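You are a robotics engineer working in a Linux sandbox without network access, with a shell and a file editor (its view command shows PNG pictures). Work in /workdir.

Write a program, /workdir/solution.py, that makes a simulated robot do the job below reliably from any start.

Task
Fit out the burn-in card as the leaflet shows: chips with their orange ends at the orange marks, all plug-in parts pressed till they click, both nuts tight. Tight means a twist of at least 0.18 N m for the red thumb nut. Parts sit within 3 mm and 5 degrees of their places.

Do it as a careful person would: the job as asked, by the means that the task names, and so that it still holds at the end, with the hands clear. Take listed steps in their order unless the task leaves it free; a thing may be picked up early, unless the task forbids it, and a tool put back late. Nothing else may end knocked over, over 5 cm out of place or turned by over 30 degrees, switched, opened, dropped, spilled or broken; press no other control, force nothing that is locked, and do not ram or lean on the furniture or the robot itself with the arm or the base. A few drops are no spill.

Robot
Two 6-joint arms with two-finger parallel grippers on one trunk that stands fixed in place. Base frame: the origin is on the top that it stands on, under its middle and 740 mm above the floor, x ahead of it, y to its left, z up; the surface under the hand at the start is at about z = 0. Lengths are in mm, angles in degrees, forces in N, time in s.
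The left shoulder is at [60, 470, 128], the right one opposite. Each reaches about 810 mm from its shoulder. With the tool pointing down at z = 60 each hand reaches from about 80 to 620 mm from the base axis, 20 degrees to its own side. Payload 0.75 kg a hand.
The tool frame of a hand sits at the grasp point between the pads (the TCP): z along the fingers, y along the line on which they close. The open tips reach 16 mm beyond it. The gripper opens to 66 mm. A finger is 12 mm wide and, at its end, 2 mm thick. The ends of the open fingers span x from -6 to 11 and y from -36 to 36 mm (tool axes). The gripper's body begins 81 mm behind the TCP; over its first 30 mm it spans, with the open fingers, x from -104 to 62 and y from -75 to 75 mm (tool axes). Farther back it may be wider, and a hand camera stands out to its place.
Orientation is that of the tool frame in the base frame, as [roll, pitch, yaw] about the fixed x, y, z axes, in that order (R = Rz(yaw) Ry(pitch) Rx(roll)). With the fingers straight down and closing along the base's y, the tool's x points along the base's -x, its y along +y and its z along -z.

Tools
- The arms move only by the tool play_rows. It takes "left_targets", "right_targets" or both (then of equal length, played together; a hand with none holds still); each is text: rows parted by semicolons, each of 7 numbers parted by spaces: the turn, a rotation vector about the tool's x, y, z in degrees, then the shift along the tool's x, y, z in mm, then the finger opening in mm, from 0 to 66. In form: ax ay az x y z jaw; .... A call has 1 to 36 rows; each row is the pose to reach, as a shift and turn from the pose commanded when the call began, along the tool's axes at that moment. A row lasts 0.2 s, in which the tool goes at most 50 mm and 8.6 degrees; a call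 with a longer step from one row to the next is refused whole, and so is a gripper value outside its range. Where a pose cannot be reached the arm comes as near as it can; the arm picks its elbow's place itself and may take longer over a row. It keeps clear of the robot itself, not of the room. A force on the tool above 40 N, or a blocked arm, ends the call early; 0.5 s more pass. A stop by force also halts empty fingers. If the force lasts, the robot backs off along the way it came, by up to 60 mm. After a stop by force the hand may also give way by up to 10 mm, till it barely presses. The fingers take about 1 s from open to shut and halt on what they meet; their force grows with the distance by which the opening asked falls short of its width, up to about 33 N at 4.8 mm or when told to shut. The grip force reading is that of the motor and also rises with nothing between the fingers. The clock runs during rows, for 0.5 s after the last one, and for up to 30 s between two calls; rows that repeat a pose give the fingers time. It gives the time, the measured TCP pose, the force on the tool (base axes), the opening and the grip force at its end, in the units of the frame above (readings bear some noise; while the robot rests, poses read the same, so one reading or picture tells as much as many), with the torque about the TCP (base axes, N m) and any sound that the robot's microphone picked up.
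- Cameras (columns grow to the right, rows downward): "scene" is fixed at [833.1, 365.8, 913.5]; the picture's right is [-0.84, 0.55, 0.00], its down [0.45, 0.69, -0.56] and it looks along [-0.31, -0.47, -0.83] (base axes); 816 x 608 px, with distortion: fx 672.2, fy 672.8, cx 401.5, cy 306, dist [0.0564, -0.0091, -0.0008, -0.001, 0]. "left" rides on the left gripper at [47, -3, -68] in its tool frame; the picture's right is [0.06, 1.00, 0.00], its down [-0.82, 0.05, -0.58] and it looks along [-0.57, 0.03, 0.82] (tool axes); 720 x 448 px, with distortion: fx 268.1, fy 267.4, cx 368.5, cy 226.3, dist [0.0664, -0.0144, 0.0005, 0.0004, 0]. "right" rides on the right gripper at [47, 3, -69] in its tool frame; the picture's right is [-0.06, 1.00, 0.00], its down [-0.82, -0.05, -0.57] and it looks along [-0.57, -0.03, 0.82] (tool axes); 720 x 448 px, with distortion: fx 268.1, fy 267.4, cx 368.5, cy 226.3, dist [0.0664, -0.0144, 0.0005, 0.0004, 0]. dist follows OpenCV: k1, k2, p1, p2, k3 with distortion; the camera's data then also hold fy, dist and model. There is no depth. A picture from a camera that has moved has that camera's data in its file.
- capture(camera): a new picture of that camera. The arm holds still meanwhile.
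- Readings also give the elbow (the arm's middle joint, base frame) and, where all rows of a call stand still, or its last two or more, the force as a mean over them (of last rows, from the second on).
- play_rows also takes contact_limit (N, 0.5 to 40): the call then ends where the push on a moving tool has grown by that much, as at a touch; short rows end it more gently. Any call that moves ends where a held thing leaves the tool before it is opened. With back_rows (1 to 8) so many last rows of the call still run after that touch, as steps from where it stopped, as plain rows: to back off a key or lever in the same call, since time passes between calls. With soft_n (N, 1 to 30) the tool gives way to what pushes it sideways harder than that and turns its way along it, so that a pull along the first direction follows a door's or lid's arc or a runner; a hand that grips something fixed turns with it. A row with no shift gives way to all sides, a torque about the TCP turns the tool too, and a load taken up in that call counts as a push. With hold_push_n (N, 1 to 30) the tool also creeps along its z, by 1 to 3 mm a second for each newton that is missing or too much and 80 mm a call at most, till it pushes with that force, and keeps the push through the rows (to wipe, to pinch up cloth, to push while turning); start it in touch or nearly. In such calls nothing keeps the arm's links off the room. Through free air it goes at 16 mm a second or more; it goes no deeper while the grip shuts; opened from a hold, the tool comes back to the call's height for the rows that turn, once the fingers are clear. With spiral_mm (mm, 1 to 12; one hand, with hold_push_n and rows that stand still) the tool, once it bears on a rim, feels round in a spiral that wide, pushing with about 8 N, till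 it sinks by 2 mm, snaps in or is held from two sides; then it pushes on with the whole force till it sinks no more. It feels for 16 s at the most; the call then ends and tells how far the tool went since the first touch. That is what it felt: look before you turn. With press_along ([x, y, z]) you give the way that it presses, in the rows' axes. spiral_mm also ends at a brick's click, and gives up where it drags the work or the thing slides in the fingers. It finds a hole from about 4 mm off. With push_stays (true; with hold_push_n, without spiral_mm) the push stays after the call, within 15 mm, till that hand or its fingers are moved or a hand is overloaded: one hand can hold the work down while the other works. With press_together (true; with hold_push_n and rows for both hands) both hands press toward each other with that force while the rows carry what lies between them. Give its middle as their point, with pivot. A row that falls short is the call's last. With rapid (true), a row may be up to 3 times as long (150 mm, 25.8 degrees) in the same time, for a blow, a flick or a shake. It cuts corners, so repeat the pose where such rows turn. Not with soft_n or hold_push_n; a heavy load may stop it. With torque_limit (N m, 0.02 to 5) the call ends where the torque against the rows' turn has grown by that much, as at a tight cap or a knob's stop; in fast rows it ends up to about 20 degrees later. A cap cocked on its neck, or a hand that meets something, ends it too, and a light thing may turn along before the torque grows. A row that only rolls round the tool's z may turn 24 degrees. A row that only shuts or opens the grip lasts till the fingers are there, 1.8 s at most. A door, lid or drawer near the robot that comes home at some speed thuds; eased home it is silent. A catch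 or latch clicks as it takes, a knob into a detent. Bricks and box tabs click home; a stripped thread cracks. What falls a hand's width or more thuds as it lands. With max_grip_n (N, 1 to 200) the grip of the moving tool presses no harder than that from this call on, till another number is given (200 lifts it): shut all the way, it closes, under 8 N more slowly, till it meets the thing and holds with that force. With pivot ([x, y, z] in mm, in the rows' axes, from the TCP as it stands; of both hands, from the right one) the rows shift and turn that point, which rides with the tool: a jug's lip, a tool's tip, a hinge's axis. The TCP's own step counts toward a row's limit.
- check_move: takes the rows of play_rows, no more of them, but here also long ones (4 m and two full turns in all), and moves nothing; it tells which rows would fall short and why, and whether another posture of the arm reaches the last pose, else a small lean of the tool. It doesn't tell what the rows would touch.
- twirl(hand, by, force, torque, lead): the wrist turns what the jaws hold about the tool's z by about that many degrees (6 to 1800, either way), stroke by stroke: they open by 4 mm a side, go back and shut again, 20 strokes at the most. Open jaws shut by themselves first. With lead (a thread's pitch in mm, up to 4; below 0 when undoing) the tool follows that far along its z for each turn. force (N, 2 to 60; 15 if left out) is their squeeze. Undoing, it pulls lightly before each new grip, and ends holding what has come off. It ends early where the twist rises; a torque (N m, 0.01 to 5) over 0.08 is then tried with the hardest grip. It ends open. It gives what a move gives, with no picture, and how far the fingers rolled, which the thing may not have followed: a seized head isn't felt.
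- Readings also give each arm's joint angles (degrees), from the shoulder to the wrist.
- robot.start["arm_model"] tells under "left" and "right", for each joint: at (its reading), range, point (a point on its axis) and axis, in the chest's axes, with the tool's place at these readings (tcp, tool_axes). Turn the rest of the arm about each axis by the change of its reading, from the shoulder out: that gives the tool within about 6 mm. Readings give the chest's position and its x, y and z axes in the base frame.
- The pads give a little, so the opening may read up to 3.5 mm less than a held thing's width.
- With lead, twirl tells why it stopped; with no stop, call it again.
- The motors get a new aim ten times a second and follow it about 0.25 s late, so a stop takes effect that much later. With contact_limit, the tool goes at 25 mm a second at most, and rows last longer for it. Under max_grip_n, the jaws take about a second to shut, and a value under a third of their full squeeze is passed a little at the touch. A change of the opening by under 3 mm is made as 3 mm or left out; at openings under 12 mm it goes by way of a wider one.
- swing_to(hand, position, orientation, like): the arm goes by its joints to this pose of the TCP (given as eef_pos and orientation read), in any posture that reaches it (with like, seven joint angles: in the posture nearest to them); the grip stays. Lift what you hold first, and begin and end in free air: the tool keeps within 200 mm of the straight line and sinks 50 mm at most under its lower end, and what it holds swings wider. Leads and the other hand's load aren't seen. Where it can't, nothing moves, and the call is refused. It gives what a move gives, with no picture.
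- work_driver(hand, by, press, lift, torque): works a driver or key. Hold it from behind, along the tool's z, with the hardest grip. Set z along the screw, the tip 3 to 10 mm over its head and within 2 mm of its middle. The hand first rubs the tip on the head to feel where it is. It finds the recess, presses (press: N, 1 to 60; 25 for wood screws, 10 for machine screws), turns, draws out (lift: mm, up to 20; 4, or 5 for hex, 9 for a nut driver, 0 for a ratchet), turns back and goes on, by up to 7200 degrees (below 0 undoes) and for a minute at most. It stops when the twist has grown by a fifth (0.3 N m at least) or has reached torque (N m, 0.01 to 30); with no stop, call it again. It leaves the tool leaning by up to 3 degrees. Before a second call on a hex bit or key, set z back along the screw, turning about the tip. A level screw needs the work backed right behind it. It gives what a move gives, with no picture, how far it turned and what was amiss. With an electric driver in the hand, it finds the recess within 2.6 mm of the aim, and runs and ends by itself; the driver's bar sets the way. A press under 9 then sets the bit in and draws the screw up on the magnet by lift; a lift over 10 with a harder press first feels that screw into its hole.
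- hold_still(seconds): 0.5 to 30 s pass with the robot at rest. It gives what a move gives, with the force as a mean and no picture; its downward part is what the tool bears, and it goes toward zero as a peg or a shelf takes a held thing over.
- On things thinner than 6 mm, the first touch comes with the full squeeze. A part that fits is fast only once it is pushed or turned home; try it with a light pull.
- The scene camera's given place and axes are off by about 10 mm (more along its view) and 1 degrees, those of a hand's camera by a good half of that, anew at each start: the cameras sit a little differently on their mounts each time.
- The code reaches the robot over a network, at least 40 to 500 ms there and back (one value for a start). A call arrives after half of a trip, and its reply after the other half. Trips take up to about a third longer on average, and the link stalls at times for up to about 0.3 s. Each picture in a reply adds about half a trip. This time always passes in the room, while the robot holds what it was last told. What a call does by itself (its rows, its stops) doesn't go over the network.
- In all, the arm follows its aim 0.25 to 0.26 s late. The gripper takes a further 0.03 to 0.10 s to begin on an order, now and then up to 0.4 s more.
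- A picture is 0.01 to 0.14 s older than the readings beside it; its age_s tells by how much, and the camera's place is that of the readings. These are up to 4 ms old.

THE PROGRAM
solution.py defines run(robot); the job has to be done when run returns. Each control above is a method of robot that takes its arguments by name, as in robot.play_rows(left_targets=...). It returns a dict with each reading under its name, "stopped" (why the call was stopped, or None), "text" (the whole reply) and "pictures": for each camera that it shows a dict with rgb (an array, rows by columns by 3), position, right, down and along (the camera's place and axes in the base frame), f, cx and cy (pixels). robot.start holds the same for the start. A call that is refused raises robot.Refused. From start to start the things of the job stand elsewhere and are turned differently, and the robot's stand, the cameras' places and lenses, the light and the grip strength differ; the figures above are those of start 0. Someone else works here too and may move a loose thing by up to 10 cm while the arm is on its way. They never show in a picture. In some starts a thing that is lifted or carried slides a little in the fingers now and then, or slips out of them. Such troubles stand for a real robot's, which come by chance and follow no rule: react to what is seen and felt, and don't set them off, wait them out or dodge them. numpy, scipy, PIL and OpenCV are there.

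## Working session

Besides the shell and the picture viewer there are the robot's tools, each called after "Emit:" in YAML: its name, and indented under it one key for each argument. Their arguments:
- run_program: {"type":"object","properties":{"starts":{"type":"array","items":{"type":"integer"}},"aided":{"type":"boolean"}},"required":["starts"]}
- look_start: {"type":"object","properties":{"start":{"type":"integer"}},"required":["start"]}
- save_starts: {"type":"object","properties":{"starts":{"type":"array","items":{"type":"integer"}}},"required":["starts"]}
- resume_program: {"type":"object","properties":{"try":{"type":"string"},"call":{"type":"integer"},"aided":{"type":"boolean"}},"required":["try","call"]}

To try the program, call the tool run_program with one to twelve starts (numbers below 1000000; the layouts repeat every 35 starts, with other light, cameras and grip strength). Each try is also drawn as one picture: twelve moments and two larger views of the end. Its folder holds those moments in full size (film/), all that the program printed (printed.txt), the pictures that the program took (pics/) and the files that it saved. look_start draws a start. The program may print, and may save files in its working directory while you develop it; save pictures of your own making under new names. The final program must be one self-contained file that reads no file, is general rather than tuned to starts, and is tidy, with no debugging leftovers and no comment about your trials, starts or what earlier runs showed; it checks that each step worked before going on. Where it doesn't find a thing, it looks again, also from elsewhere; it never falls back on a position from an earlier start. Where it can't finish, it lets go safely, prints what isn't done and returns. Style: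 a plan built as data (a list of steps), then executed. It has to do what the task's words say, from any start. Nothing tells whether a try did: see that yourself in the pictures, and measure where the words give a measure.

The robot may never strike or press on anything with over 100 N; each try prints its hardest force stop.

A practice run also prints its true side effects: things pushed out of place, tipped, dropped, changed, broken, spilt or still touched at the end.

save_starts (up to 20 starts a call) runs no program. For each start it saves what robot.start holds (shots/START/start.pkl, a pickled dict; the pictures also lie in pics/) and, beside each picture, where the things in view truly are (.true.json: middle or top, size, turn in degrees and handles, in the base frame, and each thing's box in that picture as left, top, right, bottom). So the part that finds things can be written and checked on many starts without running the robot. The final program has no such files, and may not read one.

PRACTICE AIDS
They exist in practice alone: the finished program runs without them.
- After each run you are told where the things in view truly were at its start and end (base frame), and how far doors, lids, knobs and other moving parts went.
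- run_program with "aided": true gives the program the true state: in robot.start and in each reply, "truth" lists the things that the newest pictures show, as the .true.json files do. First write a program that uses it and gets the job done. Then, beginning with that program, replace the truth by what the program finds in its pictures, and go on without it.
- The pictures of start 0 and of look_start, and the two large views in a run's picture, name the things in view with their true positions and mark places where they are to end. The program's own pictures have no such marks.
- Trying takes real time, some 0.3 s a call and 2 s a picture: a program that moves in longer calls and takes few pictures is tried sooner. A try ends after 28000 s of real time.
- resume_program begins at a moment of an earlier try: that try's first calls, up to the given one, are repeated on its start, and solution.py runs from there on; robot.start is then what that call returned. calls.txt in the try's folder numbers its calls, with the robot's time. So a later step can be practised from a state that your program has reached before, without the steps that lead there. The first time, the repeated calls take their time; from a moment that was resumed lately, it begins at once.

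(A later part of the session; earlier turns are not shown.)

```bash
cd /workdir; cat src/45_hand.py src/50_calibration.py src/55_space.py src/60_arm.py
```

```text
# ---------------------------------------------------------------- the hand

OPEN = 66.
TIP = np.array([3.4, 0, 16.5])
# Each finger as its camera sees it, y counted outward from the pad: knuckle, tip (three corners), inner rim.
FINGER_OUTLINES = {
    -1: np.array([(15.9, 18.9, -22), (8., 2.4, 16.5), (8., -.2, 16.5), (-1.5, -.3, 16.5), (-20.1, 4.9, -35)]),
    1: np.array([(16.5, 18.5, -22), (8.5, 1.4, 16.9), (8.5, .3, 16.9), (-1.2, .1, 16.3), (-19.8, 5.4, -35)]),
}
# Sections through a finger: z, least and greatest x, thickness.
FINGER_SECTIONS = ((16.5, -1.5, 8.3, 2.3), (11, -3.5, 9.5, 5), (5.5, -5.5, 10.5, 7.5), (0, -7, 11.5, 10),
                   (-8, -10.5, 13, 13), (-16, -14, 15, 16.5), (-25, -18, 17, 20), (-35, -22, 20, 24),
                   (-47, -27, 25, 29), (-60, -30, 28, 29))
HAND_BODY = np.array(
    [(x, y, z) for x, z in ((-40, -105), (-40, -76), (-17, -76), (6, -76), (28, -76), (28, -105))
     for y in np.linspace(-77, 77, 8)]
    + [(x, y, z) for x, z in ((42, -68), (59, -73), (60, -96)) for y in (-12, 12)]
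    + [(x, y, z) for x, z in ((-60, -105), (-80, -98), (-96, -89), (-107, -106), (-118, -124)) for y in (-22, 0, 22)])
# The line of sight that runs just clear of the fingertips, as a frame whose z points along it.
SIGHT = shift(47, 0, -68) @ turn(1, -18)


def finger_outline(side, opening):
    return (FINGER_OUTLINES[side] + (0, opening / 2, 0)) * (1, side, 1)


def finger_edges(opening):
    pieces, dark = [], (-.33,) * 3
    for side in (-1, 1):
        knuckle, outer, inner, lower, rim = finger_outline(side, opening)
        pieces += [Edges.line(outer, knuckle, (1, side, 1), 14, dark, .9),
                   Edges.line(inner, lower, (0, -side, .5), 5, dark, .7),
                   Edges.line(lower, rim, (-.5, -side, 0), 14, dark, .9)]
    return Edges.join(pieces)


def mask_fingers(view, tool, opening, margin):
    """Marks the pixels that the hand itself takes up."""
    view.free[:4] = 0
    for side in (-1, 1):
        pixels = view.project(carry(tool, finger_outline(side, opening)))
        below = pixels[-1] + 600 * unit(pixels[-1] - pixels[-2])
        beside = pixels[0] + (600 * side, -10)
        shape = np.round(np.vstack([beside, pixels, below, (beside[0], below[1])])).astype(np.int32)
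        cv2.fillPoly(view.free, [shape], 0)
        cv2.polylines(view.free, [shape], True, 0, 2 * margin)


def finger_points(opening, shut=None):
    """Points on the room that the fingers sweep between an opening and a narrower one."""
    inner = (opening if shut is None else shut) / 2
    points = []
    for z, low, high, thickness in FINGER_SECTIONS:
        outer = opening / 2 + thickness
        points += [(x, outer, z) for x in np.linspace(low, high, 2 + int((high - low) / 12))]
        points += [(x, y, z) for x in (low, high) for y in (inner, (inner + outer) / 2)]
    return np.vstack([points, np.array(points) * (1, -1, 1)])


def link_points(frames):
    """Points along the middle of the upper arm, the forearm and the wrist."""
    return np.concatenate([carry(frames[1], [(0, 0, 130), (0, 0, 190), (0, 0, 250), (0, 0, 300)]),
                           carry(frames[2], [(0, 0, z) for z in (0, 60, 120, 180, 240, 300)]),
                           carry(frames[-1], [(0, 0, -165), (0, 0, -130)])], -2)


# ---------------------------------------------------------------- calibration


class Calibration:
    """How an arm and its camera truly stand: joint offsets, camera mount and base, six numbers each."""
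    SPREAD = np.array([.01, 3, 3, 3, 3, 3, 6, 6, 6, .6, .6, .6, 25, 25, 5, .5, .5, 2])
    SCATTER = np.diag([.3, .3, .3, .06, .06, .06]) ** 2

    def __init__(self, shoulder, mount):
        self.shoulder, self.given_mount = shoulder, mount
        self.values = np.zeros(18)
        self.card_sights, self.finger_sights = [], []

    def base(self, values=None):
        return shift(self.shoulder) @ twist((self.values if values is None else values)[12:])

    def mount(self, values=None):
        return self.given_mount @ twist((self.values if values is None else values)[6:12])

    def frames(self, q):
        base = self.base()
        return [base @ pose for pose in joint_frames(np.zeros(3), q + self.values[:6])]

    def tool(self, q, values=None):
        values = self.values if values is None else values
        return self.base(values) @ forward(np.zeros(3), q + values[:6])

    def joints(self, tool):
        return inverse(np.zeros(3), inv(self.base()) @ tool) - self.values[:6]

    @staticmethod
    def sight(view, fit, scatter):
        """A fit as seen from the camera, with the weights of its errors."""
        weights = np.linalg.inv(np.linalg.cholesky(np.linalg.inv(fit.information + 1e-4 * np.eye(6)) + scatter))
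        return inv(view.pose) @ fit.pose, weights

    def add_card(self, q, view, fit, card):
        self.card_sights.append((q, card, *self.sight(view, fit, self.SCATTER)))
        self.solve()

    def add_fingers(self, view, fit):
        self.finger_sights.append(self.sight(view, fit, self.SCATTER))
        self.solve()

    def solve(self):
        cards = [np.array(column) for column in zip(*self.card_sights)]
        fingers = [np.array(column) for column in zip(*self.finger_sights)]

        def misfits(values):
            out = [values / self.SPREAD]
            if cards:
                q, card, seen, weights = cards
                out.append(weights @ offset(card, self.tool(q, values) @ self.mount(values) @ seen)[..., None])
            if fingers:
                seen, weights = fingers
                out.append(weights @ untwist(self.mount(values) @ seen)[..., None])
            return np.concatenate([part.ravel() for part in out])

        self.values = least_squares(misfits, self.values, loss="soft_l1", f_scale=2., max_nfev=20).x


# ---------------------------------------------------------------- free space


class Space:
    """The table as a map of heights. A solid is the corners of a convex body; it fills all room below its top."""
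    ORIGIN = np.array([-250., -950.])
    SHAPE = (1900, 1200)

    def __init__(self, solids, bases=()):
        self.solids, self.bases, self.maps = list(solids), list(bases), {}

    def heights(self, margin, bases):
        """Tenths of a millimetre, with every solid grown by the margin."""
        if (margin, bases) not in self.maps:
            layers = [(solid[:, 2].max() + up * margin, out * margin, solid)
                      for solid in self.solids + self.bases * bases for up, out in ((.5, 1.), (1., .6))]
            heights = np.full(self.SHAPE, 10 * margin, np.int16)
            for top, out, solid in sorted(layers, key=lambda layer: layer[0]):
                hull = cv2.convexHull(np.round((solid[:, :2] - self.ORIGIN) * 16).astype(np.int32))
                cv2.fillConvexPoly(heights, hull, round(10 * top), shift=4)
                cv2.polylines(heights, [hull], True, round(10 * top), max(1, round(2 * out - 1)), shift=4)
            self.maps[margin, bases] = heights
        return self.maps[margin, bases]

    def under(self, points, margin=0, bases=True):
        """The height under each point of the solids grown by the margin."""
        cells = (points[..., :2] + (.5 - self.ORIGIN)).astype(np.int32)
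        return self.heights(margin, bases)[cells[..., 1].clip(0, self.SHAPE[0] - 1), cells[..., 0].clip(0, self.SHAPE[1] - 1)] / 10

    def above(self, points, margin, bases=True):
        """How high the lowest of each set of points lies over those solids."""
        return (points[..., 2] - self.under(points, margin, bases)).min(-1)

    def uneven(self, point, reach):
        """Whether there is anything near a point that a part could lean on."""
        return np.ptp(self.under(point + steps_around(reach / 9, (9, 9, 0)))) > 2

    def open_spots(self, low, high, room, count, spacing):
        """Flat places with room around them on the table or a tray, between two corners; first those that both arms reach best."""
        heights = self.heights(0, True)
        flat = ((heights == 0) | (heights == 10 * TRAY_FLOOR)).astype(np.uint8)
        (left, top), (right, bottom) = (np.array([low, high]) - self.ORIGIN).astype(int)
        free = cv2.distanceTransform(flat, cv2.DIST_L2, 3)[top:bottom, left:right]
        x, y = np.meshgrid(np.arange(left, right) + self.ORIGIN[0], np.arange(top, bottom) + self.ORIGIN[1])
        merit = np.where(free > room, 1000 + np.minimum(free, room + 15) - .15 * np.hypot(x - 60, np.abs(y) + 470), 0)
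        spots = []
        while len(spots) < count and merit.max() > 0:
            column, row = cv2.minMaxLoc(merit)[3]
            cv2.circle(merit, (column, row), spacing, 0, -1)
            spots.append((x[row, column], y[row, column], heights[row + top, column + left] / 10))
        return np.array(spots).reshape(-1, 3)

    def clearance(self, frames, fingers, margin):
        """The same for a whole arm. Its bulkier pieces keep a wider berth than the fingers' points."""
        return np.minimum.reduce([self.above(carry(frames[-1], fingers), margin),
                                  self.above(carry(frames[-1], HAND_BODY), margin + 5),
                                  self.above(link_points(frames), margin + 42, bases=False)])


# ---------------------------------------------------------------- moving an arm

SHOULDER = np.eye(6)[1]
CRUISE = 40.  # no hand travels lower than this, in case something has been moved into its way


class Mishap(Exception):
    """Something went wrong that a fresh look and another try may put right."""


def read_pose(reply, side):
    pose = shift(reply[f"{side}_eef_pos"])
    pose[:3, :3] = Rotation.from_euler("xyz", reply[f"{side}_orientation"], degrees=True).as_matrix()
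    return pose


class Arm:
    """One arm. `q` is what its joints read and `aim` what they were last told; friction keeps the two apart."""
    STIFFNESS = np.array([72, 255, 240, 70, 70, 10.4])  # N m per radian
    LAGS = np.array([[-.17, -.2, -.9, -.17, -.2, -.17], [.17, 0, .05, .17, .2, .17]])  # falling, rising
    LEEWAY = np.array([[.3, 1, .8, .3, .4, .3], [.3, .3, .5, .3, .4, .3]])  # how far the true lags may differ
    RELUCTANCE = np.array([1.5, .05, 30, .05, .05, .05])  # to use a joint for fine moves

    def __init__(self, robot, side):
        self.robot, self.side = robot, side
        self.signs = np.array([-1, 1, 1, -1, 1, -1] if side == "left" else [1] * 6)
        self.parked = np.array([25. if side == "left" else -25., -20, 95, 0, 100, 0])
        self.shoulder = np.add(robot.start["chest position"], robot.start["arm_model"][side]["point"][1])
        mount = inv(read_pose(robot.start, side)) @ View(robot.start["pictures"][side]).pose
        self.model = Calibration(self.shoulder, mount)
        self.lags, self.jaw, self.clicked = self.LAGS.copy(), OPEN, False
        self.part = self.held_width = None
        self.grasped = self.hold = None  # the part's pose in the tool's frame: as it was taken, and as it was last seen
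        self.read(robot.start)
        self.aim, self.aim_known = self.slack(), False

    @property
    def tool(self):
        return self.model.tool(self.q)

    def read(self, reply):
        coarse = np.delete(reply[f"{self.side}_joint angles"], 2) * self.signs
        self.q = joints_near(self.shoulder, coarse, read_pose(reply, self.side))
        self.width = reply[f"{self.side}_grip_width"]
        self.force = np.array(reply[f"{self.side}_ft_force"])
        self.stopped = reply["stopped"]
        self.listen(reply)

    def listen(self, reply):
        """A part snaps as it goes home, and pops if it comes out again."""
        sounds = str(reply.get("heard"))
        if "snap" in sounds or "pop" in sounds:
            self.clicked = sounds.rfind("snap") > sounds.rfind("pop")

    def lag(self, q, rising):
        """How far the aim has to lead each joint. Raising the arm takes the more, the farther it reaches out."""
        load = np.sin(np.radians(np.cumsum(q[[1, 2, 4]]) + (11, 0, 0))) @ (.56, .3, .1)
        return np.where(rising, self.lags[1], self.lags[0]) - np.where(rising, .5, 2.9) * max(load, .1) * SHOULDER

    def learn_lag(self, steps):
        """Adapts to the lag that is left after a move through free air."""
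        surprise = (self.aim - self.q - self.lag(self.q, steps > 0)).clip(-.5, .5) * (np.abs(steps) > .02)
        self.lags[(steps > 0).astype(int), range(6)] += (.5 + .4 * SHOULDER) * surprise
        self.lags = self.lags.clip(self.LAGS - self.LEEWAY, self.LAGS + self.LEEWAY)

    def slack(self):
        """The aim at which the arm stays where it is and pushes on nothing."""
        return self.q + (self.lag(self.q, True) + self.lag(self.q, False)) / 2

    def regain_aim(self):
        """Rows count from the aim, so after a stop it is set outright. For free air only."""
        if not self.aim_known:
            aim = np.clip(self.aim, JOINT_LOW, JOINT_HIGH)
            pose = forward(self.shoulder, aim)
            self.read(self.robot.swing_to(
                hand=self.side, position=pose[:3, 3].tolist(), like=np.insert(aim * self.signs, 2, 0).tolist(),
                orientation=Rotation.from_matrix(pose[:3, :3]).as_euler("xyz", degrees=True).tolist()))
            self.aim, self.aim_known = aim, not self.stopped

    def play(self, aims, jaw=None, rest=0, **options):
        """Plays a row for each aim, with more put in where one would be too long, and rests for some rows."""
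        self.jaw = self.jaw if jaw is None else float(np.clip(jaw, 0, OPEN))
        aims = np.vstack([self.aim, aims, *[aims[-1]] * rest])
        poses = forward(self.shoulder, aims)
        distance, angle = apart(poses[:-1], poses[1:])
        steps = np.abs(np.diff(aims, axis=0))
        turning = np.where(steps[:, :5].any(1), angle / 8.4, steps[:, 5] / 23)  # a pure roll may be faster
        counts = np.ceil(np.maximum(distance / 49, turning)).astype(int).clip(1)
        aims = np.vstack([np.linspace(a, b, n + 1)[1:] for a, b, n in zip(aims, aims[1:], counts)])
        for chunk in np.split(aims, range(36, len(aims), 36)):
            moves = untwist(inv(forward(self.shoulder, self.aim)) @ forward(self.shoulder, chunk))
            rows = ";".join(" ".join(f"{v:.3f}" for v in (*move[3:], *move[:3], self.jaw)) for move in moves)
            self.read(self.robot.play_rows(**{f"{self.side}_targets": rows}, **options))
            self.aim = chunk[-1]
            if self.stopped:
                self.aim, self.aim_known = self.q, False
                raise Mishap(f"the {self.side} arm was stopped: {self.stopped}")

    def ease(self, aim, rows=2, rest=2):
        self.play(np.linspace(self.aim, aim, rows + 1)[1:], rest=rest)

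    def grip(self, jaw, squeeze=200):
        self.play([self.aim], jaw, max_grip_n=squeeze)

    def paced(self, path, speed):
        """Rows along a path of joint angles, `speed` mm a row at most, starting and ending gently."""
        distance, angle = apart(forward(self.shoulder, path[:-1]), forward(self.shoulder, path[1:]))
        effort = np.maximum.reduce([distance / speed, angle / min(8, speed / 2), np.abs(np.diff(path, axis=0)).max(1) / 10])
        done = np.concatenate([[0], np.cumsum(effort)])
        count = int(np.ceil(done[-1] + 1))
        pace = np.minimum(1, (np.minimum(np.arange(count), np.arange(count)[::-1]) + 1) / 2)
        marks = np.cumsum(pace) / pace.sum() * done[-1]
        return np.column_stack([np.interp(marks, done, column) for column in path.T])

    def reaches(self, q):
        return ((q > np.minimum(JOINT_LOW, self.q) - 1.5) & (q < np.maximum(JOINT_HIGH, self.q) + 1.5)).all()

    def follow(self, path, speed, jaw=None):
        """Takes the joints along a path, each aim leading by the lag that friction causes."""
        if not (np.isfinite(path).all() and self.reaches(path[-1])):
            raise Mishap(f"the {self.side} arm cannot reach that far")
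        rows = self.paced(np.vstack([self.q, path]), speed)
        steps, lag, aims = np.diff(np.vstack([self.q, rows]), axis=0), self.aim - self.q, []
        for row, step in zip(rows, steps):
            kept = lag.clip(self.lag(row, False) - .3, self.lag(row, True) + .3)
            lag = np.where(np.abs(step) < .02, kept, self.lag(row, step > 0))
            aims.append(row + lag)
        self.play(aims, jaw, rest=1)
        if (np.array(apart(self.tool, self.model.tool(rows[-1]))) > (22, 6)).any():
            self.aim, self.aim_known = self.slack(), False
            raise Mishap(f"the {self.side} arm did not get where it was sent")

    def glide(self, tool, speed):
        """Moves the tool in a straight line."""
        start = self.tool
        self.follow(self.model.joints(nudge(start, np.linspace(0, 1, 9)[1:, None] * offset(start, tool))), speed)

    def rise(self, height, speed=12.):
        """Lifts the tool: straight up where the arm can, else by the shoulder."""
        above = shift(0, 0, height) @ self.tool
        if within_limits(self.model.joints(above)):
            self.glide(above, speed)
        else:
            self.follow([self.q + height / self.slopes(TIP)[2, 1] * SHOULDER], speed)

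    def slopes(self, point):
        """The nudge of a point of the tool for one degree of each joint, as columns."""
        return offset(self.tool @ shift(point), self.model.tool(self.q + .01 * np.eye(6)) @ shift(point)).T / .01

    def step(self, steps, rows=2):
        """Moves some joints by small angles, and leaves the aims of the others as they are."""
        goal = self.q + steps
        self.ease(np.where(steps == 0, self.aim, goal + self.lag(goal, steps > 0)), rows)

    def trim(self, tool, point, tolerance=.25, turning=.6):
        """Sets the wrist so that lowering the shoulder will bring a point of the tool to where that pose has it.

        Wrist and shoulder are the joints that make small moves best. `turning` counts a degree of heading in mm.
        """
        weights = np.array([1, 1, 1, .15, .15, turning])
        for _ in range(5):
            slopes = weights[:, None] * self.slopes(point)
            error = weights * offset(self.tool @ shift(point), tool @ shift(point))
            steps = np.linalg.solve(slopes.T @ slopes + np.diag(self.RELUCTANCE ** 2), slopes.T @ error)
            steps *= (np.abs(steps) * np.linalg.norm(slopes, axis=0) > tolerance) * (1 - SHOULDER)
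            if not steps.any():
                break
            self.step(steps)
            self.learn_lag(steps)

    def height(self, point):
        return carry(self.tool, point)[2]

    def lower(self, height, point):
        """Lowers a point of the tool by the shoulder alone, to a height or till it is held up. Gives how far it stays above."""
        owed = 0.  # after a stall it pushes on harder, since mere friction may have held it; after an overshoot, less
        while (drop := self.height(point) - height) > .9 and owed < min(8, drop ** 2):
            stage = drop / np.ceil(drop / 8)
            lead = np.clip(stage + owed, .5, 9)
            self.step(lead / -self.slopes(point)[2, 1] * SHOULDER, 3)
            sunk = drop + height - self.height(point)
            owed = lead - sunk if sunk < stage / 3 else min(lead - sunk, 0)
        return drop

    def hang(self, height, point):
        """Brings a point of the tool to a height in free air: by the shoulder alone, and from above."""
        for leeway in (.9, .9, 1.3, 1.7, 2.1, 2.5, 3, 4):
            drop = self.height(point) - height
            if -.3 - .7 * leeway < drop < leeway and self.aim[1] - self.q[1] > self.lag(self.q, True)[1] - .2:
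                break
            drop -= 0 if 0 < drop < 3 else 1.2 if drop > 0 else 3
            steps = drop / -self.slopes(point)[2, 1] * SHOULDER
            self.step(steps, int(np.ceil(abs(drop) / 6)) + 1)
            self.learn_lag(steps)

    def approach(self, tool, point, height, jaw=None):
        """Sets the joints for a pose, except that the shoulder holds a point of the tool that high above it."""
        goal = self.model.joints(tool)
        for _ in range(3):
            if jaw in (None, self.jaw) and (np.abs(goal - self.q) < (.25, 90, .35, 2, 2, 2)).all():
                break
            steps = goal + (height + 8) / self.slopes(point)[2, 1] * SHOULDER - self.q
            self.follow([self.q + steps], 12., jaw)
            self.learn_lag(steps)
        self.hang(carry(tool, point)[2] + height, point)

    def press(self, tool, force, point, rows=3):
        """Pushes a point of the tool down with about that force, on the vertical through a pose."""
        q = self.model.joints(shift(0, 0, self.height(point) - carry(tool, point)[2]) @ tool)
        slopes = self.slopes(point)
        torques = np.degrees(-force * slopes[2]) / 1000
        self.ease(q + self.lag(q, np.linalg.solve(slopes, -np.eye(6)[2]) > 0) + np.degrees(torques / self.STIFFNESS), rows)

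    def relax(self):
        """Takes the push off the tool and leaves it where it is."""
        self.ease(self.slack(), 3, 0)

    def hand_points(self, jaw=None):
        if self.part:
            return np.vstack([finger_points(self.width), carry(self.hold, self.part.kind.rims.points), self.part.kind.solid(self.hold)])
        jaw = self.width if jaw is None else jaw
        return finger_points(max(jaw, self.width), min(jaw, self.width))

    def parks(self, q):
        return np.abs(q - self.parked).max() < 5

    def travel(self, goal, space, jaw=None, margin=14):
        """Goes to joint angles, with the shoulder raised as far as it takes to pass over everything; at need by a detour."""
        if not self.reaches(goal):
            raise Mishap(f"the {self.side} arm cannot reach that far")
        straight, lifts, points = np.linspace(self.q, goal, 41), np.arange(0, 80, 2.), self.hand_points(jaw)
        raised = straight[:, None] - lifts[:, None] * SHOULDER
        frames = self.model.frames(raised)
        able = ((raised[..., 1] >= JOINT_LOW[1]) | (lifts == 0)) & (carry(frames[-1], points)[..., 2].min(-1) > CRUISE)
        for berth in (margin, 6, 2):
            free = able & (space.clearance(frames, points, berth) > 0)
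            if free.any(1).all():
                break
        else:
            if self.parks(self.q) or self.parks(goal):
                raise Mishap(f"there is no clear way for the {self.side} arm")
            self.travel(self.parked, space, jaw, margin)
            return self.travel(goal, space, jaw, margin)
        needed = lifts[free.argmax(1)]
        apart_by = np.abs(np.arange(41)[:, None] - np.arange(41)).clip(1) - 1
        lift = (needed - apart_by * np.abs(goal - self.q).max() / 60).max(1).clip(0)
        lift = np.minimum(lift, np.where(free, lifts, 0).max(1))
        path = np.vstack([straight - lift[:, None] * SHOULDER, goal])
        if not self.aim_known:
            self.follow(np.linspace(self.q, path[0] - SHOULDER, 3), 20.)
            self.regain_aim()
        self.follow(np.vstack([np.linspace(a, b, 4)[1:] for a, b in zip([self.q, *path], path)]), 32. if self.part else 45., jaw)

    def capture(self):
        """A picture from the hand's camera, at the pose that the calibration gives it."""
        reply = self.robot.capture(camera=self.side)
        self.listen(reply)
        view = View(reply["pictures"][self.side])
        view.q, view.opening = self.q, self.width
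        self.place_view(view)
        return view

    def place_view(self, view):
        tool = self.model.tool(view.q)
        view.pose, view.free = tool @ self.model.mount(), np.ones_like(view.free)
        mask_fingers(view, tool, view.opening, 4 if self.model.finger_sights else 25)

    def viewpoints(self, target, distance, slants, space, margin):
        """Joint angles from which the camera sees the target past the fingers, and its lines of sight."""
        slant, azimuth, roll = (v.ravel() for v in np.meshgrid(slants, np.arange(0, 360, 20), np.arange(0, 360, 30)))
        sights = shift(target) @ turn(2, azimuth) @ turn(1, 180 - slant) @ turn(2, roll)
        q = self.model.joints(sights @ shift(0, 0, -distance) @ inv(SIGHT))
        good = within_limits(q, 3) & (q[:, 2] > 30) & (np.abs(q[:, 3]) < 80) & (q[:, 4] > 20)
        q, sights = q[good], sights[good]
        good = space.clearance(self.model.frames(q), self.hand_points(OPEN), margin) > 0
        return q[good], sights[good, :3, 2]
```

```bash
cd /workdir; cat src/65_room.py src/68_finding.py
```

```text
# ---------------------------------------------------------------- finding the card, the trays and the leaflet

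LEAFLET_SIZE = (420., 298.)
LEAFLET_LEAN = shift(0, 0, 5.5) @ turn(1, -30)
TRAY_SIZES = ((300., 272.), (300., 282.))
TRAY_FLOOR, TRAY_RIM = 8., 12.5
GRID_CELL = 4.
GRID = np.stack(np.meshgrid(np.arange(50, 850, GRID_CELL), np.arange(-800, 800, GRID_CELL)), -1)


def colour_lead(view, channel, rivals):
    """By what share one colour channel exceeds the stronger of its rivals."""
    return (view.smooth[..., channel] - view.smooth[..., rivals].max(-1)) / (view.smooth[..., channel] + 15)


def from_above(view, values, z):
    """A picture of values as a plan of the table."""
    return view.sample(view.project(np.dstack([GRID, np.full(GRID.shape[:2], z)])), values.astype(np.float32))


def find_pattern(plan, patches, count, spacing):
    """The poses at which level patches (x, y, length, width, weight) best match a plan."""
    found, half = [], 70
    for yaw in range(-180, 180, 4):
        kernel = np.zeros((2 * half + 1,) * 2, np.float32)
        for x, y, length, width, weight in patches:
            corners = block(turn(2, yaw) @ shift(x, y, 0), (length, width, 0))[:, :2] / GRID_CELL + half
            cv2.fillConvexPoly(kernel, cv2.convexHull(np.round(16 * corners).astype(np.int32)), weight, shift=4)
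        score = cv2.filter2D(plan, -1, kernel, borderType=cv2.BORDER_CONSTANT)
        for _ in range(count):
            _, best, _, cell = cv2.minMaxLoc(score)
            cv2.circle(score, cell, int(spacing / GRID_CELL), -1e9, -1)
            found.append((best, shift(*GRID[cell[::-1]], 0) @ turn(2, yaw)))
    chosen = []
    for _, pose in sorted(found, key=lambda item: -item[0]):
        if len(chosen) < count and all(apart(pose, other)[0] > spacing for other in chosen):
            chosen.append(pose)
    return chosen


def best_fit(views, model, starts, spread, radii, enough, **options):
    """Fits from one start after the other, till one is good enough."""
    best = None
    for start in starts:
        fit = fit_edges(views, model, start, spread, radii, **options)
        best = fit if best is None or fit.hits > best.hits else best
        if best.share >= enough and best.hits > 40:
            break
    return best


def steps_around(length, reach=(1, 1, 1)):
    """The steps to the neighbours in a grid, shortest first."""
    return length * np.array(sorted(itertools.product(*(range(-n, n + 1) for n in reach)), key=np.linalg.norm), float)


def level(pose, z=0.):
    return shift(pose[0, 3], pose[1, 3], z) @ turn(2, heading(pose[:3, 0]))


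def find_card(view, share):
    """Fits the card in a picture of the whole table. Gives None unless that share of its edges is found."""
    greenness = np.clip(colour_lead(view, 1, [0]) / .12, 0, 1) * (colour_lead(view, 2, [1]) < .03) - .2
    patches = [(0, 0, 225, 304, -.5), (0, 0, *BOARD_SIZE, 1.)] + [(*socket[:4], -.5) for socket in SOCKETS.values()]
    roughs = find_pattern(from_above(view, greenness, BOARD_Z), patches, 4, 20)
    starts = [shift(step) @ rough @ turn(2, flip) for rough in roughs for step in steps_around(12, (2, 2, 0)) for flip in (0, 180)]
    fit = best_fit([view], card_edges, starts, [20, 20, 20, 1, 1, 4], (10, 6, 4, 3, 2), .75)
    return fit if fit.share > share and fit.hits > 80 else None


def find_trays(view):
    """Pose and size of each tray."""
    trays = []
    blueness = np.clip(colour_lead(view, 2, [0]) / .2, 0, 1) - .5
    for rough in find_pattern(from_above(view, blueness, TRAY_RIM), [(0, 0, 350, 325, -3.), (0, 0, 300, 275, 1.)], 2, 280):
        options = []
        for size, yaw in itertools.product(TRAY_SIZES, (0, 90)):
            edges = Edges.join([e for _, _, e in rectangle(0, 0, TRAY_RIM, *size, [25] * 4, (-1, 0, 1))])
            fit = fit_edges([view], lambda eye: edges, rough @ turn(2, yaw), [20, 20, 2, .1, .1, 4], (12, 8, 4, 3, 2))
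            options.append((fit.hits, level(fit.pose), size))
        hits, pose, size = max(options, key=lambda option: option[0])
        if hits > 25:
            trays.append((pose, size))
    return trays


def find_table(view, card):
    """The outline of the table top: that of the bare patches which lie around the card."""
    bare = cv2.morphologyEx((from_above(view, view.likeness("table"), 0) > 50).astype(np.uint8), cv2.MORPH_OPEN, np.ones((5, 5)))
    count, patches = cv2.connectedComponents(bare)
    near = np.linalg.norm(GRID - card[:2, 3], axis=-1) < 330
    points = GRID[np.isin(patches, [k for k in range(1, count) if (patches[near] == k).any()])]
    return cv2.convexHull(points.astype(np.float32))


def leaflet_edges(_):
    """The sheet's rim, and that of its picture from above."""
    pieces = []
    for (left, right, low, high), count, tint in (((-210, 210, 0, 298), 16, (0, 0, 0)), ((52.5, 149, 11, 79), 8, (-.33,) * 3)):
        a, b, c, d = (0, left, low), (0, right, low), (0, right, high), (0, left, high)
        pieces += [Edges.line(*side, count, tint) for side in ((a, b, -Z), (b, c, Y), (c, d, Z), (d, a, -Y))]
    return Edges.join(pieces).moved(LEAFLET_LEAN)


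def find_leaflet(view):
    """The pose of the leaflet's foot, found by the two dark green pictures on its bottom row, or None."""
    paleness = np.log(view.smooth.min(2) + 15) - np.clip(colour_lead(view, 1, [0]) / .2, 0, 1)
    paleness = cv2.GaussianBlur(paleness, (0, 0), 1.5)
    dark = [(0, y, z) for y in (62, 100, 139) for z in (18, 32)] + [(0, -138, 38), (0, -95, 25), (0, -65, 42)]
    pale = [(0, y, z) for y in (-185, -25, 25, 175) for z in (20, 65)] + [(0, -135, 14), (0, -65, 80)]
    best = []
    for yaw in range(-24, 25, 4):
        x, y = (v.ravel() for v in np.meshgrid(np.arange(100, 400, 6), np.arange(-350, 350, 6)))
        poses = shift(np.column_stack([x, y, 0 * x])) @ turn(2, yaw)
        inked, blank = (np.sort(view.sample(view.project(carry(poses @ LEAFLET_LEAN, p)), paleness)) for p in (dark, pale))
        score = blank[:, :6].mean(1) - inked[:, -6:].mean(1)
        best += [(score[k], poses[k]) for k in np.argsort(-score)[:5]]
    starts = [pose for _, pose in sorted(best, key=lambda item: -item[0])]
    fit = best_fit([view], leaflet_edges, starts, [10, 10, 5, .6, .6, 4], (8, 5, 3, 2), .7)
    return level(fit.pose) if fit.hits > 40 else None


def leaflet_solids(foot):
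    width, length = LEAFLET_SIZE
    return [block(foot @ LEAFLET_LEAN @ shift(0, 0, s), (6, width + 6, 12)) for s in np.arange(5, length + 5, 10)]


def tray_solids(pose, size, height=TRAY_RIM):
    rims = [block(pose @ shift(outward * (np.array([*size, 0]) / 2 - 2.5) + height / 2 * Z),
                  np.where(outward, 5, (*size, height))) for outward in (X, -X, Y, -Y)]
    return rims + [block(pose @ shift(0, 0, TRAY_FLOOR / 2), (*size, TRAY_FLOOR))]


def card_solids(card):
    blocks = [(0, 0, *CARD_SIZE)] + [(x, y, 8, 8, STUD_TOP) for x, y in STUDS.values()]
    blocks += [(x, y, length, width, BOARD_Z + height) for x, y, length, width, height in SOCKETS.values()]
    blocks += [(17, y, 28, 12, BOARD_Z + 10) for y in (-120, 120)]  # capacitors
    return [block(card @ shift(x, y, top / 2), (length, width, top)) for x, y, length, width, top in blocks]


# ---------------------------------------------------------------- finding and measuring parts


def match(view, kind, poses):
    """For each pose: how well the colours in and around the part's outline agree, and what share of it shows."""
    eyes = carry(inv(poses), [view.eye])[:, 0]
    rims = kind.rims.only(slice(None, None, 2))
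    rim = kind.facing(eyes)[:, ::2].prod(-1) < 0
    across = unit(np.cross(rims.along, rims.points - eyes[:, None]))
    across *= np.sign((across * rims.outward).sum(-1, keepdims=True))
    width = 2.2 * np.maximum(1, np.linalg.norm(eyes, axis=1) / view.focal[0])[:, None, None]
    inner, outer = (view.project(carry(poses, rims.points + way * width * across)) for way in (-1, 1))
    shown = rim * view.sample(inner, view.free, nearest=True) * view.sample(outer, view.free, nearest=True)
    inside, outside = (view.sample(pixels, view.likeness(kind.colour)) / 100 for pixels in (inner, outer))
    step = ramp(np.linalg.norm(view.sample(inner) - view.sample(outer), axis=-1), 10, 45)
    score = ((.5 * inside + .5 * (inside - outside).clip(0) * step + .2 * step) * shown).sum(1) / (1.2 * shown.sum(1) + 1e-6)
    for x, y, z, length, width, colour in kind.marks:
        pixels = view.project(carry(poses, block(shift(x, y, z), (.5 * length, .6 * width, 0))[::2]))
        marked = view.sample(pixels, view.likeness(colour)).mean(1) / 100
        score += .3 * (marked - .7) * (unit(eyes)[:, 2] > .3) - .04 * (unit(eyes)[:, 2] <= .3)
    return score - .12 * (kind.squat and not kind.marks) * (np.abs(poses[:, 2, 2]) < .7), shown.sum(1) / rim.sum(1).clip(1)


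def off_shade(view, kind, pose):
    """By how much the part's upper face is too bright or too dark for its kind, against the ground: from 0 to 1."""
    if kind.shade is None:
        return 0.
    solid = kind.solid(pose)
    top = solid[np.argsort(-solid[:, 2])[:kind.sides]]
    ring = pose[:3, 3] + carry(turn(2, np.arange(0, 360, 20)), [(min(kind.size[0], 40), 0, 0)])[:, 0]
    inside, around = (view.sample(view.project(points)).max(1) for points in ((top + top.mean(0)) / 2, ring))
    ground = max(np.percentile(around, 65), .7 * np.percentile(view.rgb[::8, ::8].max(2), 85))
    return ramp(abs(np.log((np.median(inside) + 8) / (ground + 8)) - kind.shade), .2 if kind.shade > -.5 else .55, 1.2)


def agreement(view, kind, pose):
    """The match in one picture, from 0 to about 1, or None where it shows too little of the place."""
    (score,), (shown,) = match(view, kind, pose[None])
    return score - .8 * off_shade(view, kind, pose) if shown > (.2 if kind is BAR else .55) else None


def showing(views, point, most):
    """The pictures that show a point best."""
    views = [view for view in views if view.shows(point + 8 * CORNERS).mean() > .5]
    return sorted(views, key=lambda view: np.linalg.norm(view.eye - point) / view.focal[0])[:most]


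def fit_part(views, kind, pose, spread, coarse=(6, 4, 2)):
    """Fits by colour first, which shadows do not disturb, and then by the edges themselves."""
    rough = fit_edges([view.tinted(kind.colour) for view in views], kind.silhouette, pose, spread, coarse, least=8.)
    return fit_edges(views, kind.edges, rough.pose, spread, (2.5, 2, 2), least=4., prior=pose)


def seeds(view, colour, floor):
    """Points at the middles of those blobs of a colour that may be parts, widest first. `floor` tells the height at a point."""
    colour, radius = ("tan", 2.3) if colour == "chip" else (colour, 4.)
    pixels = np.stack(np.meshgrid(*(np.arange(n) for n in view.free.shape[::-1])), -1)
    mask = view.likeness(colour) > 50
    mask = cv2.morphologyEx(mask.astype(np.uint8), cv2.MORPH_OPEN, np.ones((3, 3)))
    depth = cv2.distanceTransform(cv2.morphologyEx(mask, cv2.MORPH_CLOSE, np.ones((7, 7))) & view.free, cv2.DIST_L2, 5)
    depth = cv2.GaussianBlur(depth, (0, 0), 2)
    peaks = pixels[(depth >= cv2.dilate(depth, np.ones((13, 13)))) & (depth > 1.2)]
    if not len(peaks):
        return np.zeros((0, 3))
    points = view.at_height(peaks, np.array([[floor(point) + 12] for point in view.at_height(peaks, 30)]))
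    wide = depth[peaks[:, 1], peaks[:, 0]] * np.linalg.norm(points - view.eye, axis=1) / view.focal[0]
    return points[np.argsort(-wide)][(np.sort(wide)[::-1] > radius) & (np.sort(wide)[::-1] < 36)]


def merit(views, kind, pose):
    """How well a pose explains the pictures by colours and edges, from 0 to about 1. Each picture may be a little off."""
    fits = [fit_edges([view], kind.edges, pose, (1.2, 1.2, 1.2, .3, .3, .3), (3, 2), least=4.) for view in views]
    colours = [score for view, fit in zip(views, fits) if (score := agreement(view, kind, fit.pose)) is not None]
    edges = sum(fit.hits for fit in fits) / (sum(fit.seen for fit in fits) + 6)
    return max(np.mean(colours or [0]), 0) ** .75 * edges / kind.clarity


def doubt(kind, pose, space):
    """How unlikely a part is to rest in a pose: tilted with nothing to lean on, in the air, or inside something."""
    if kind is BAR:  # it lies on supports
        return 0.
    tilt = np.degrees(np.arccos(min(upward(pose)[2], 1)))
    slim = pose[:3, 3] + (kind.solid(pose) - pose[:3, 3]) * (.5, .5, 1)
    return ((.05 if space.uneven(pose[:3, 3], .6 * kind.size.max()) else .25) * ramp(tilt, 4, 12)
            + .3 * ramp(space.above(carry(pose, kind.skin), 2), 1, 9) + .3 * ramp(-space.above(slim, 0), 7, 20))


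def locate(views, kind, point, space, seats):
    """The best pose for a part that lies anyhow near a point, with its merit.

    Guesses in all ways of lying are dropped onto what is there, and the best ones are bred on by random nudges.
    The part may also have fallen into one of its seats.
    """
    views, chance = showing(views, point, 3), np.random.default_rng(0)
    if not views:
        return 0., None

    def gaps(poses, slimmed):
        middles = poses[:, None, :3, 3]
        return space.above(middles + (carry(poses, kind.skin) - middles) * (slimmed, slimmed, 1), 0)

    def rate(poses):
        scores = np.mean([np.where(shown > .5, score, .3) for score, shown in (match(view, kind, poses) for view in views)], 0)
        return scores - .3 * ramp(gaps(poses, 1.1), 3, 12) - .3 * ramp(-gaps(poses, .5), 5, 18)

    flat = (turn(2, np.arange(0, 360, 15))[:, None] @ kind.rests()).reshape(-1, 4, 4)
    tumbled = twist(np.hstack([np.zeros((3000, 3)), Rotation.random(3000, 0).as_rotvec(degrees=True)]))
    ray, starts = (point - views[0].eye) / (point - views[0].eye)[2], []
    searches = [(np.repeat(flat, 16, 0), 2, (1, 1, .4, .1, .1, 2.5)), (tumbled, 4, (1, 1, 1, 2.5, 2.5, 2.5))]
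    for ways, count, freedom in searches[:1 + space.uneven(point, kind.size.max())]:
        aside = chance.normal(size=(len(ways), 3)) * (.2, .2, 0) * kind.size[0]
        heights = np.zeros(len(ways))
        for _ in range(3):
            poses = shift(point + aside + ray * heights[:, None]) @ ways
            heights = heights - gaps(poses, .5)
        scores = rate(poses)
        for kept, spread in ((16, 4), (8, 3), (5, 2), (4, 1.3), (3, .8)) if scores.max() > .33 else ():
            parents = poses[np.argsort(-scores)[:kept * count]]
            poses = nudge(parents, chance.normal(size=(20, len(parents), 6)) * freedom * spread)
            poses[0] = parents
            scores = rate(poses.reshape(-1, 4, 4)).reshape(20, -1)
            poses, scores = poses[scores.argmax(0), range(len(parents))], scores.max(0)
        best = []
        for pose in poses[np.argsort(-scores)][np.sort(scores)[::-1] > .35]:
            if len(best) < count and all(apart(pose @ kind.equals, other)[1].min() > 12 for other in best):
                best.append(pose)
        starts += best
    fitted = [fit_part(views, kind, pose, [4, 4, 3, 6, 6, 8], (4, 2)).pose for pose in starts]
    rated = [(merit(views, kind, pose) - doubt(kind, pose, space), pose) for pose in fitted]
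    for seat in seats[np.linalg.norm(seats[:, :3, 3] - point, axis=1) < kind.size.max()]:
        pose = fit_edges(views, kind.edges, seat, [1, 1, 2, 1, 1, 1], (4, 3, 2, 2), least=4.).pose
        rated.append((merit(views, kind, pose) + .03, pose))
    return max(rated, key=lambda item: item[0], default=(0., None))


def slide_bar(views, pose, reach):
    """The bar's pose, slid along its length to where its ends and holes show best."""
    slides, scores = np.arange(-reach, reach + .1, 1.)[:, None] * pose[:3, 0], 0
    for view in views:
        edges = BAR.edges(carry(inv(pose), view.eye))
        weights = 1 + 4 * (np.abs(edges.points[:, 0]) > 111) * np.hypot(*edges.along[:, 1:].T)
        sharpness = min(1, view.focal[0] / np.linalg.norm(view.eye - pose[:3, 3]))
        scores = scores + sharpness * edge_support(view, edges.moved(pose), shift(slides)) @ weights
    return shift(slides[np.argmax(scores)]) @ pose


def locate_bar(views, point):
    """The best pose for the clamp bar through a point, with its merit. One picture gives its line, the others its heights."""
    near = showing(views, point, 4)
    if not near:
        return 0., None
    poses = shift(point) @ turn(2, np.arange(0, 180, 1.5))
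    scores = match(near[0], BAR, poses)[0]
    if scores.max() < .35:
        return 0., None
    pixels, poses = near[0].project(carry(poses[scores.argmax()], [-80 * X, 80 * X])), []
    for heights in itertools.product(range(5, 90, 8), repeat=2):
        one, other = near[0].at_height(pixels, np.array(heights)[:, None])
        along = unit(other - one)
        poses.append(frame(along, unit(np.cross(Z, along)), unit(Z - along * along[2]), (one + other) / 2))
    poses = np.array(poses)
    scores = sum(score * shown for score, shown in (match(view, BAR, poses) for view in near)) - .3 * np.abs(poses[:, 2, 0])
    pose = poses[scores.argmax()]
    for reach in (130, 40):
        pose = slide_bar(views, fit_part(views, BAR, pose, [4, 4, 4, 2, 2, 2]).pose, reach)
    pose = fit_part(views, BAR, pose, [3, 3, 3, 2, 2, 2], (4, 2)).pose
    return merit(views, BAR, pose), pose


def label_contrast(view, kind, pose):
    """How sharply a picture shows the part's top (pixels a millimetre), and how much a label stands out on it."""
    sight = view.eye - carry(pose, kind.size[2] / 2 * Z)
    sharpness = unit(sight) @ pose[:3, 2] * view.focal[0] / np.linalg.norm(sight)
    if kind.marks:
        x, y, z, length, width, colour = kind.marks[-1]
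        points = block(pose @ shift(x, y, z), (.4 * length, .6 * width, 0))
        return sharpness * view.shows(points).all(), view.sample(view.project(points), view.likeness(colour)).mean() / 1000
    length, width, (ink, window) = kind.label
    x, y = np.meshgrid(*(np.arange(1.5 - half, half - 1.4, .5) for half in kind.size[:2] / 2))
    points = carry(pose, np.dstack([x, y, np.full(x.shape, kind.size[2] / 2)]))
    inside = (np.abs(x) < length / 2) & (np.abs(y) < width / 2)
    inked = np.log(cv2.GaussianBlur(view.sample(view.project(points)), (0, 0), 1) + 20) @ np.float32(ink)
    strokes = cv2.morphologyEx(inked, cv2.MORPH_TOPHAT, np.ones(window))[inside]
    return sharpness * view.shows(points)[inside].all(), np.sqrt(np.mean(strokes ** 2))
```

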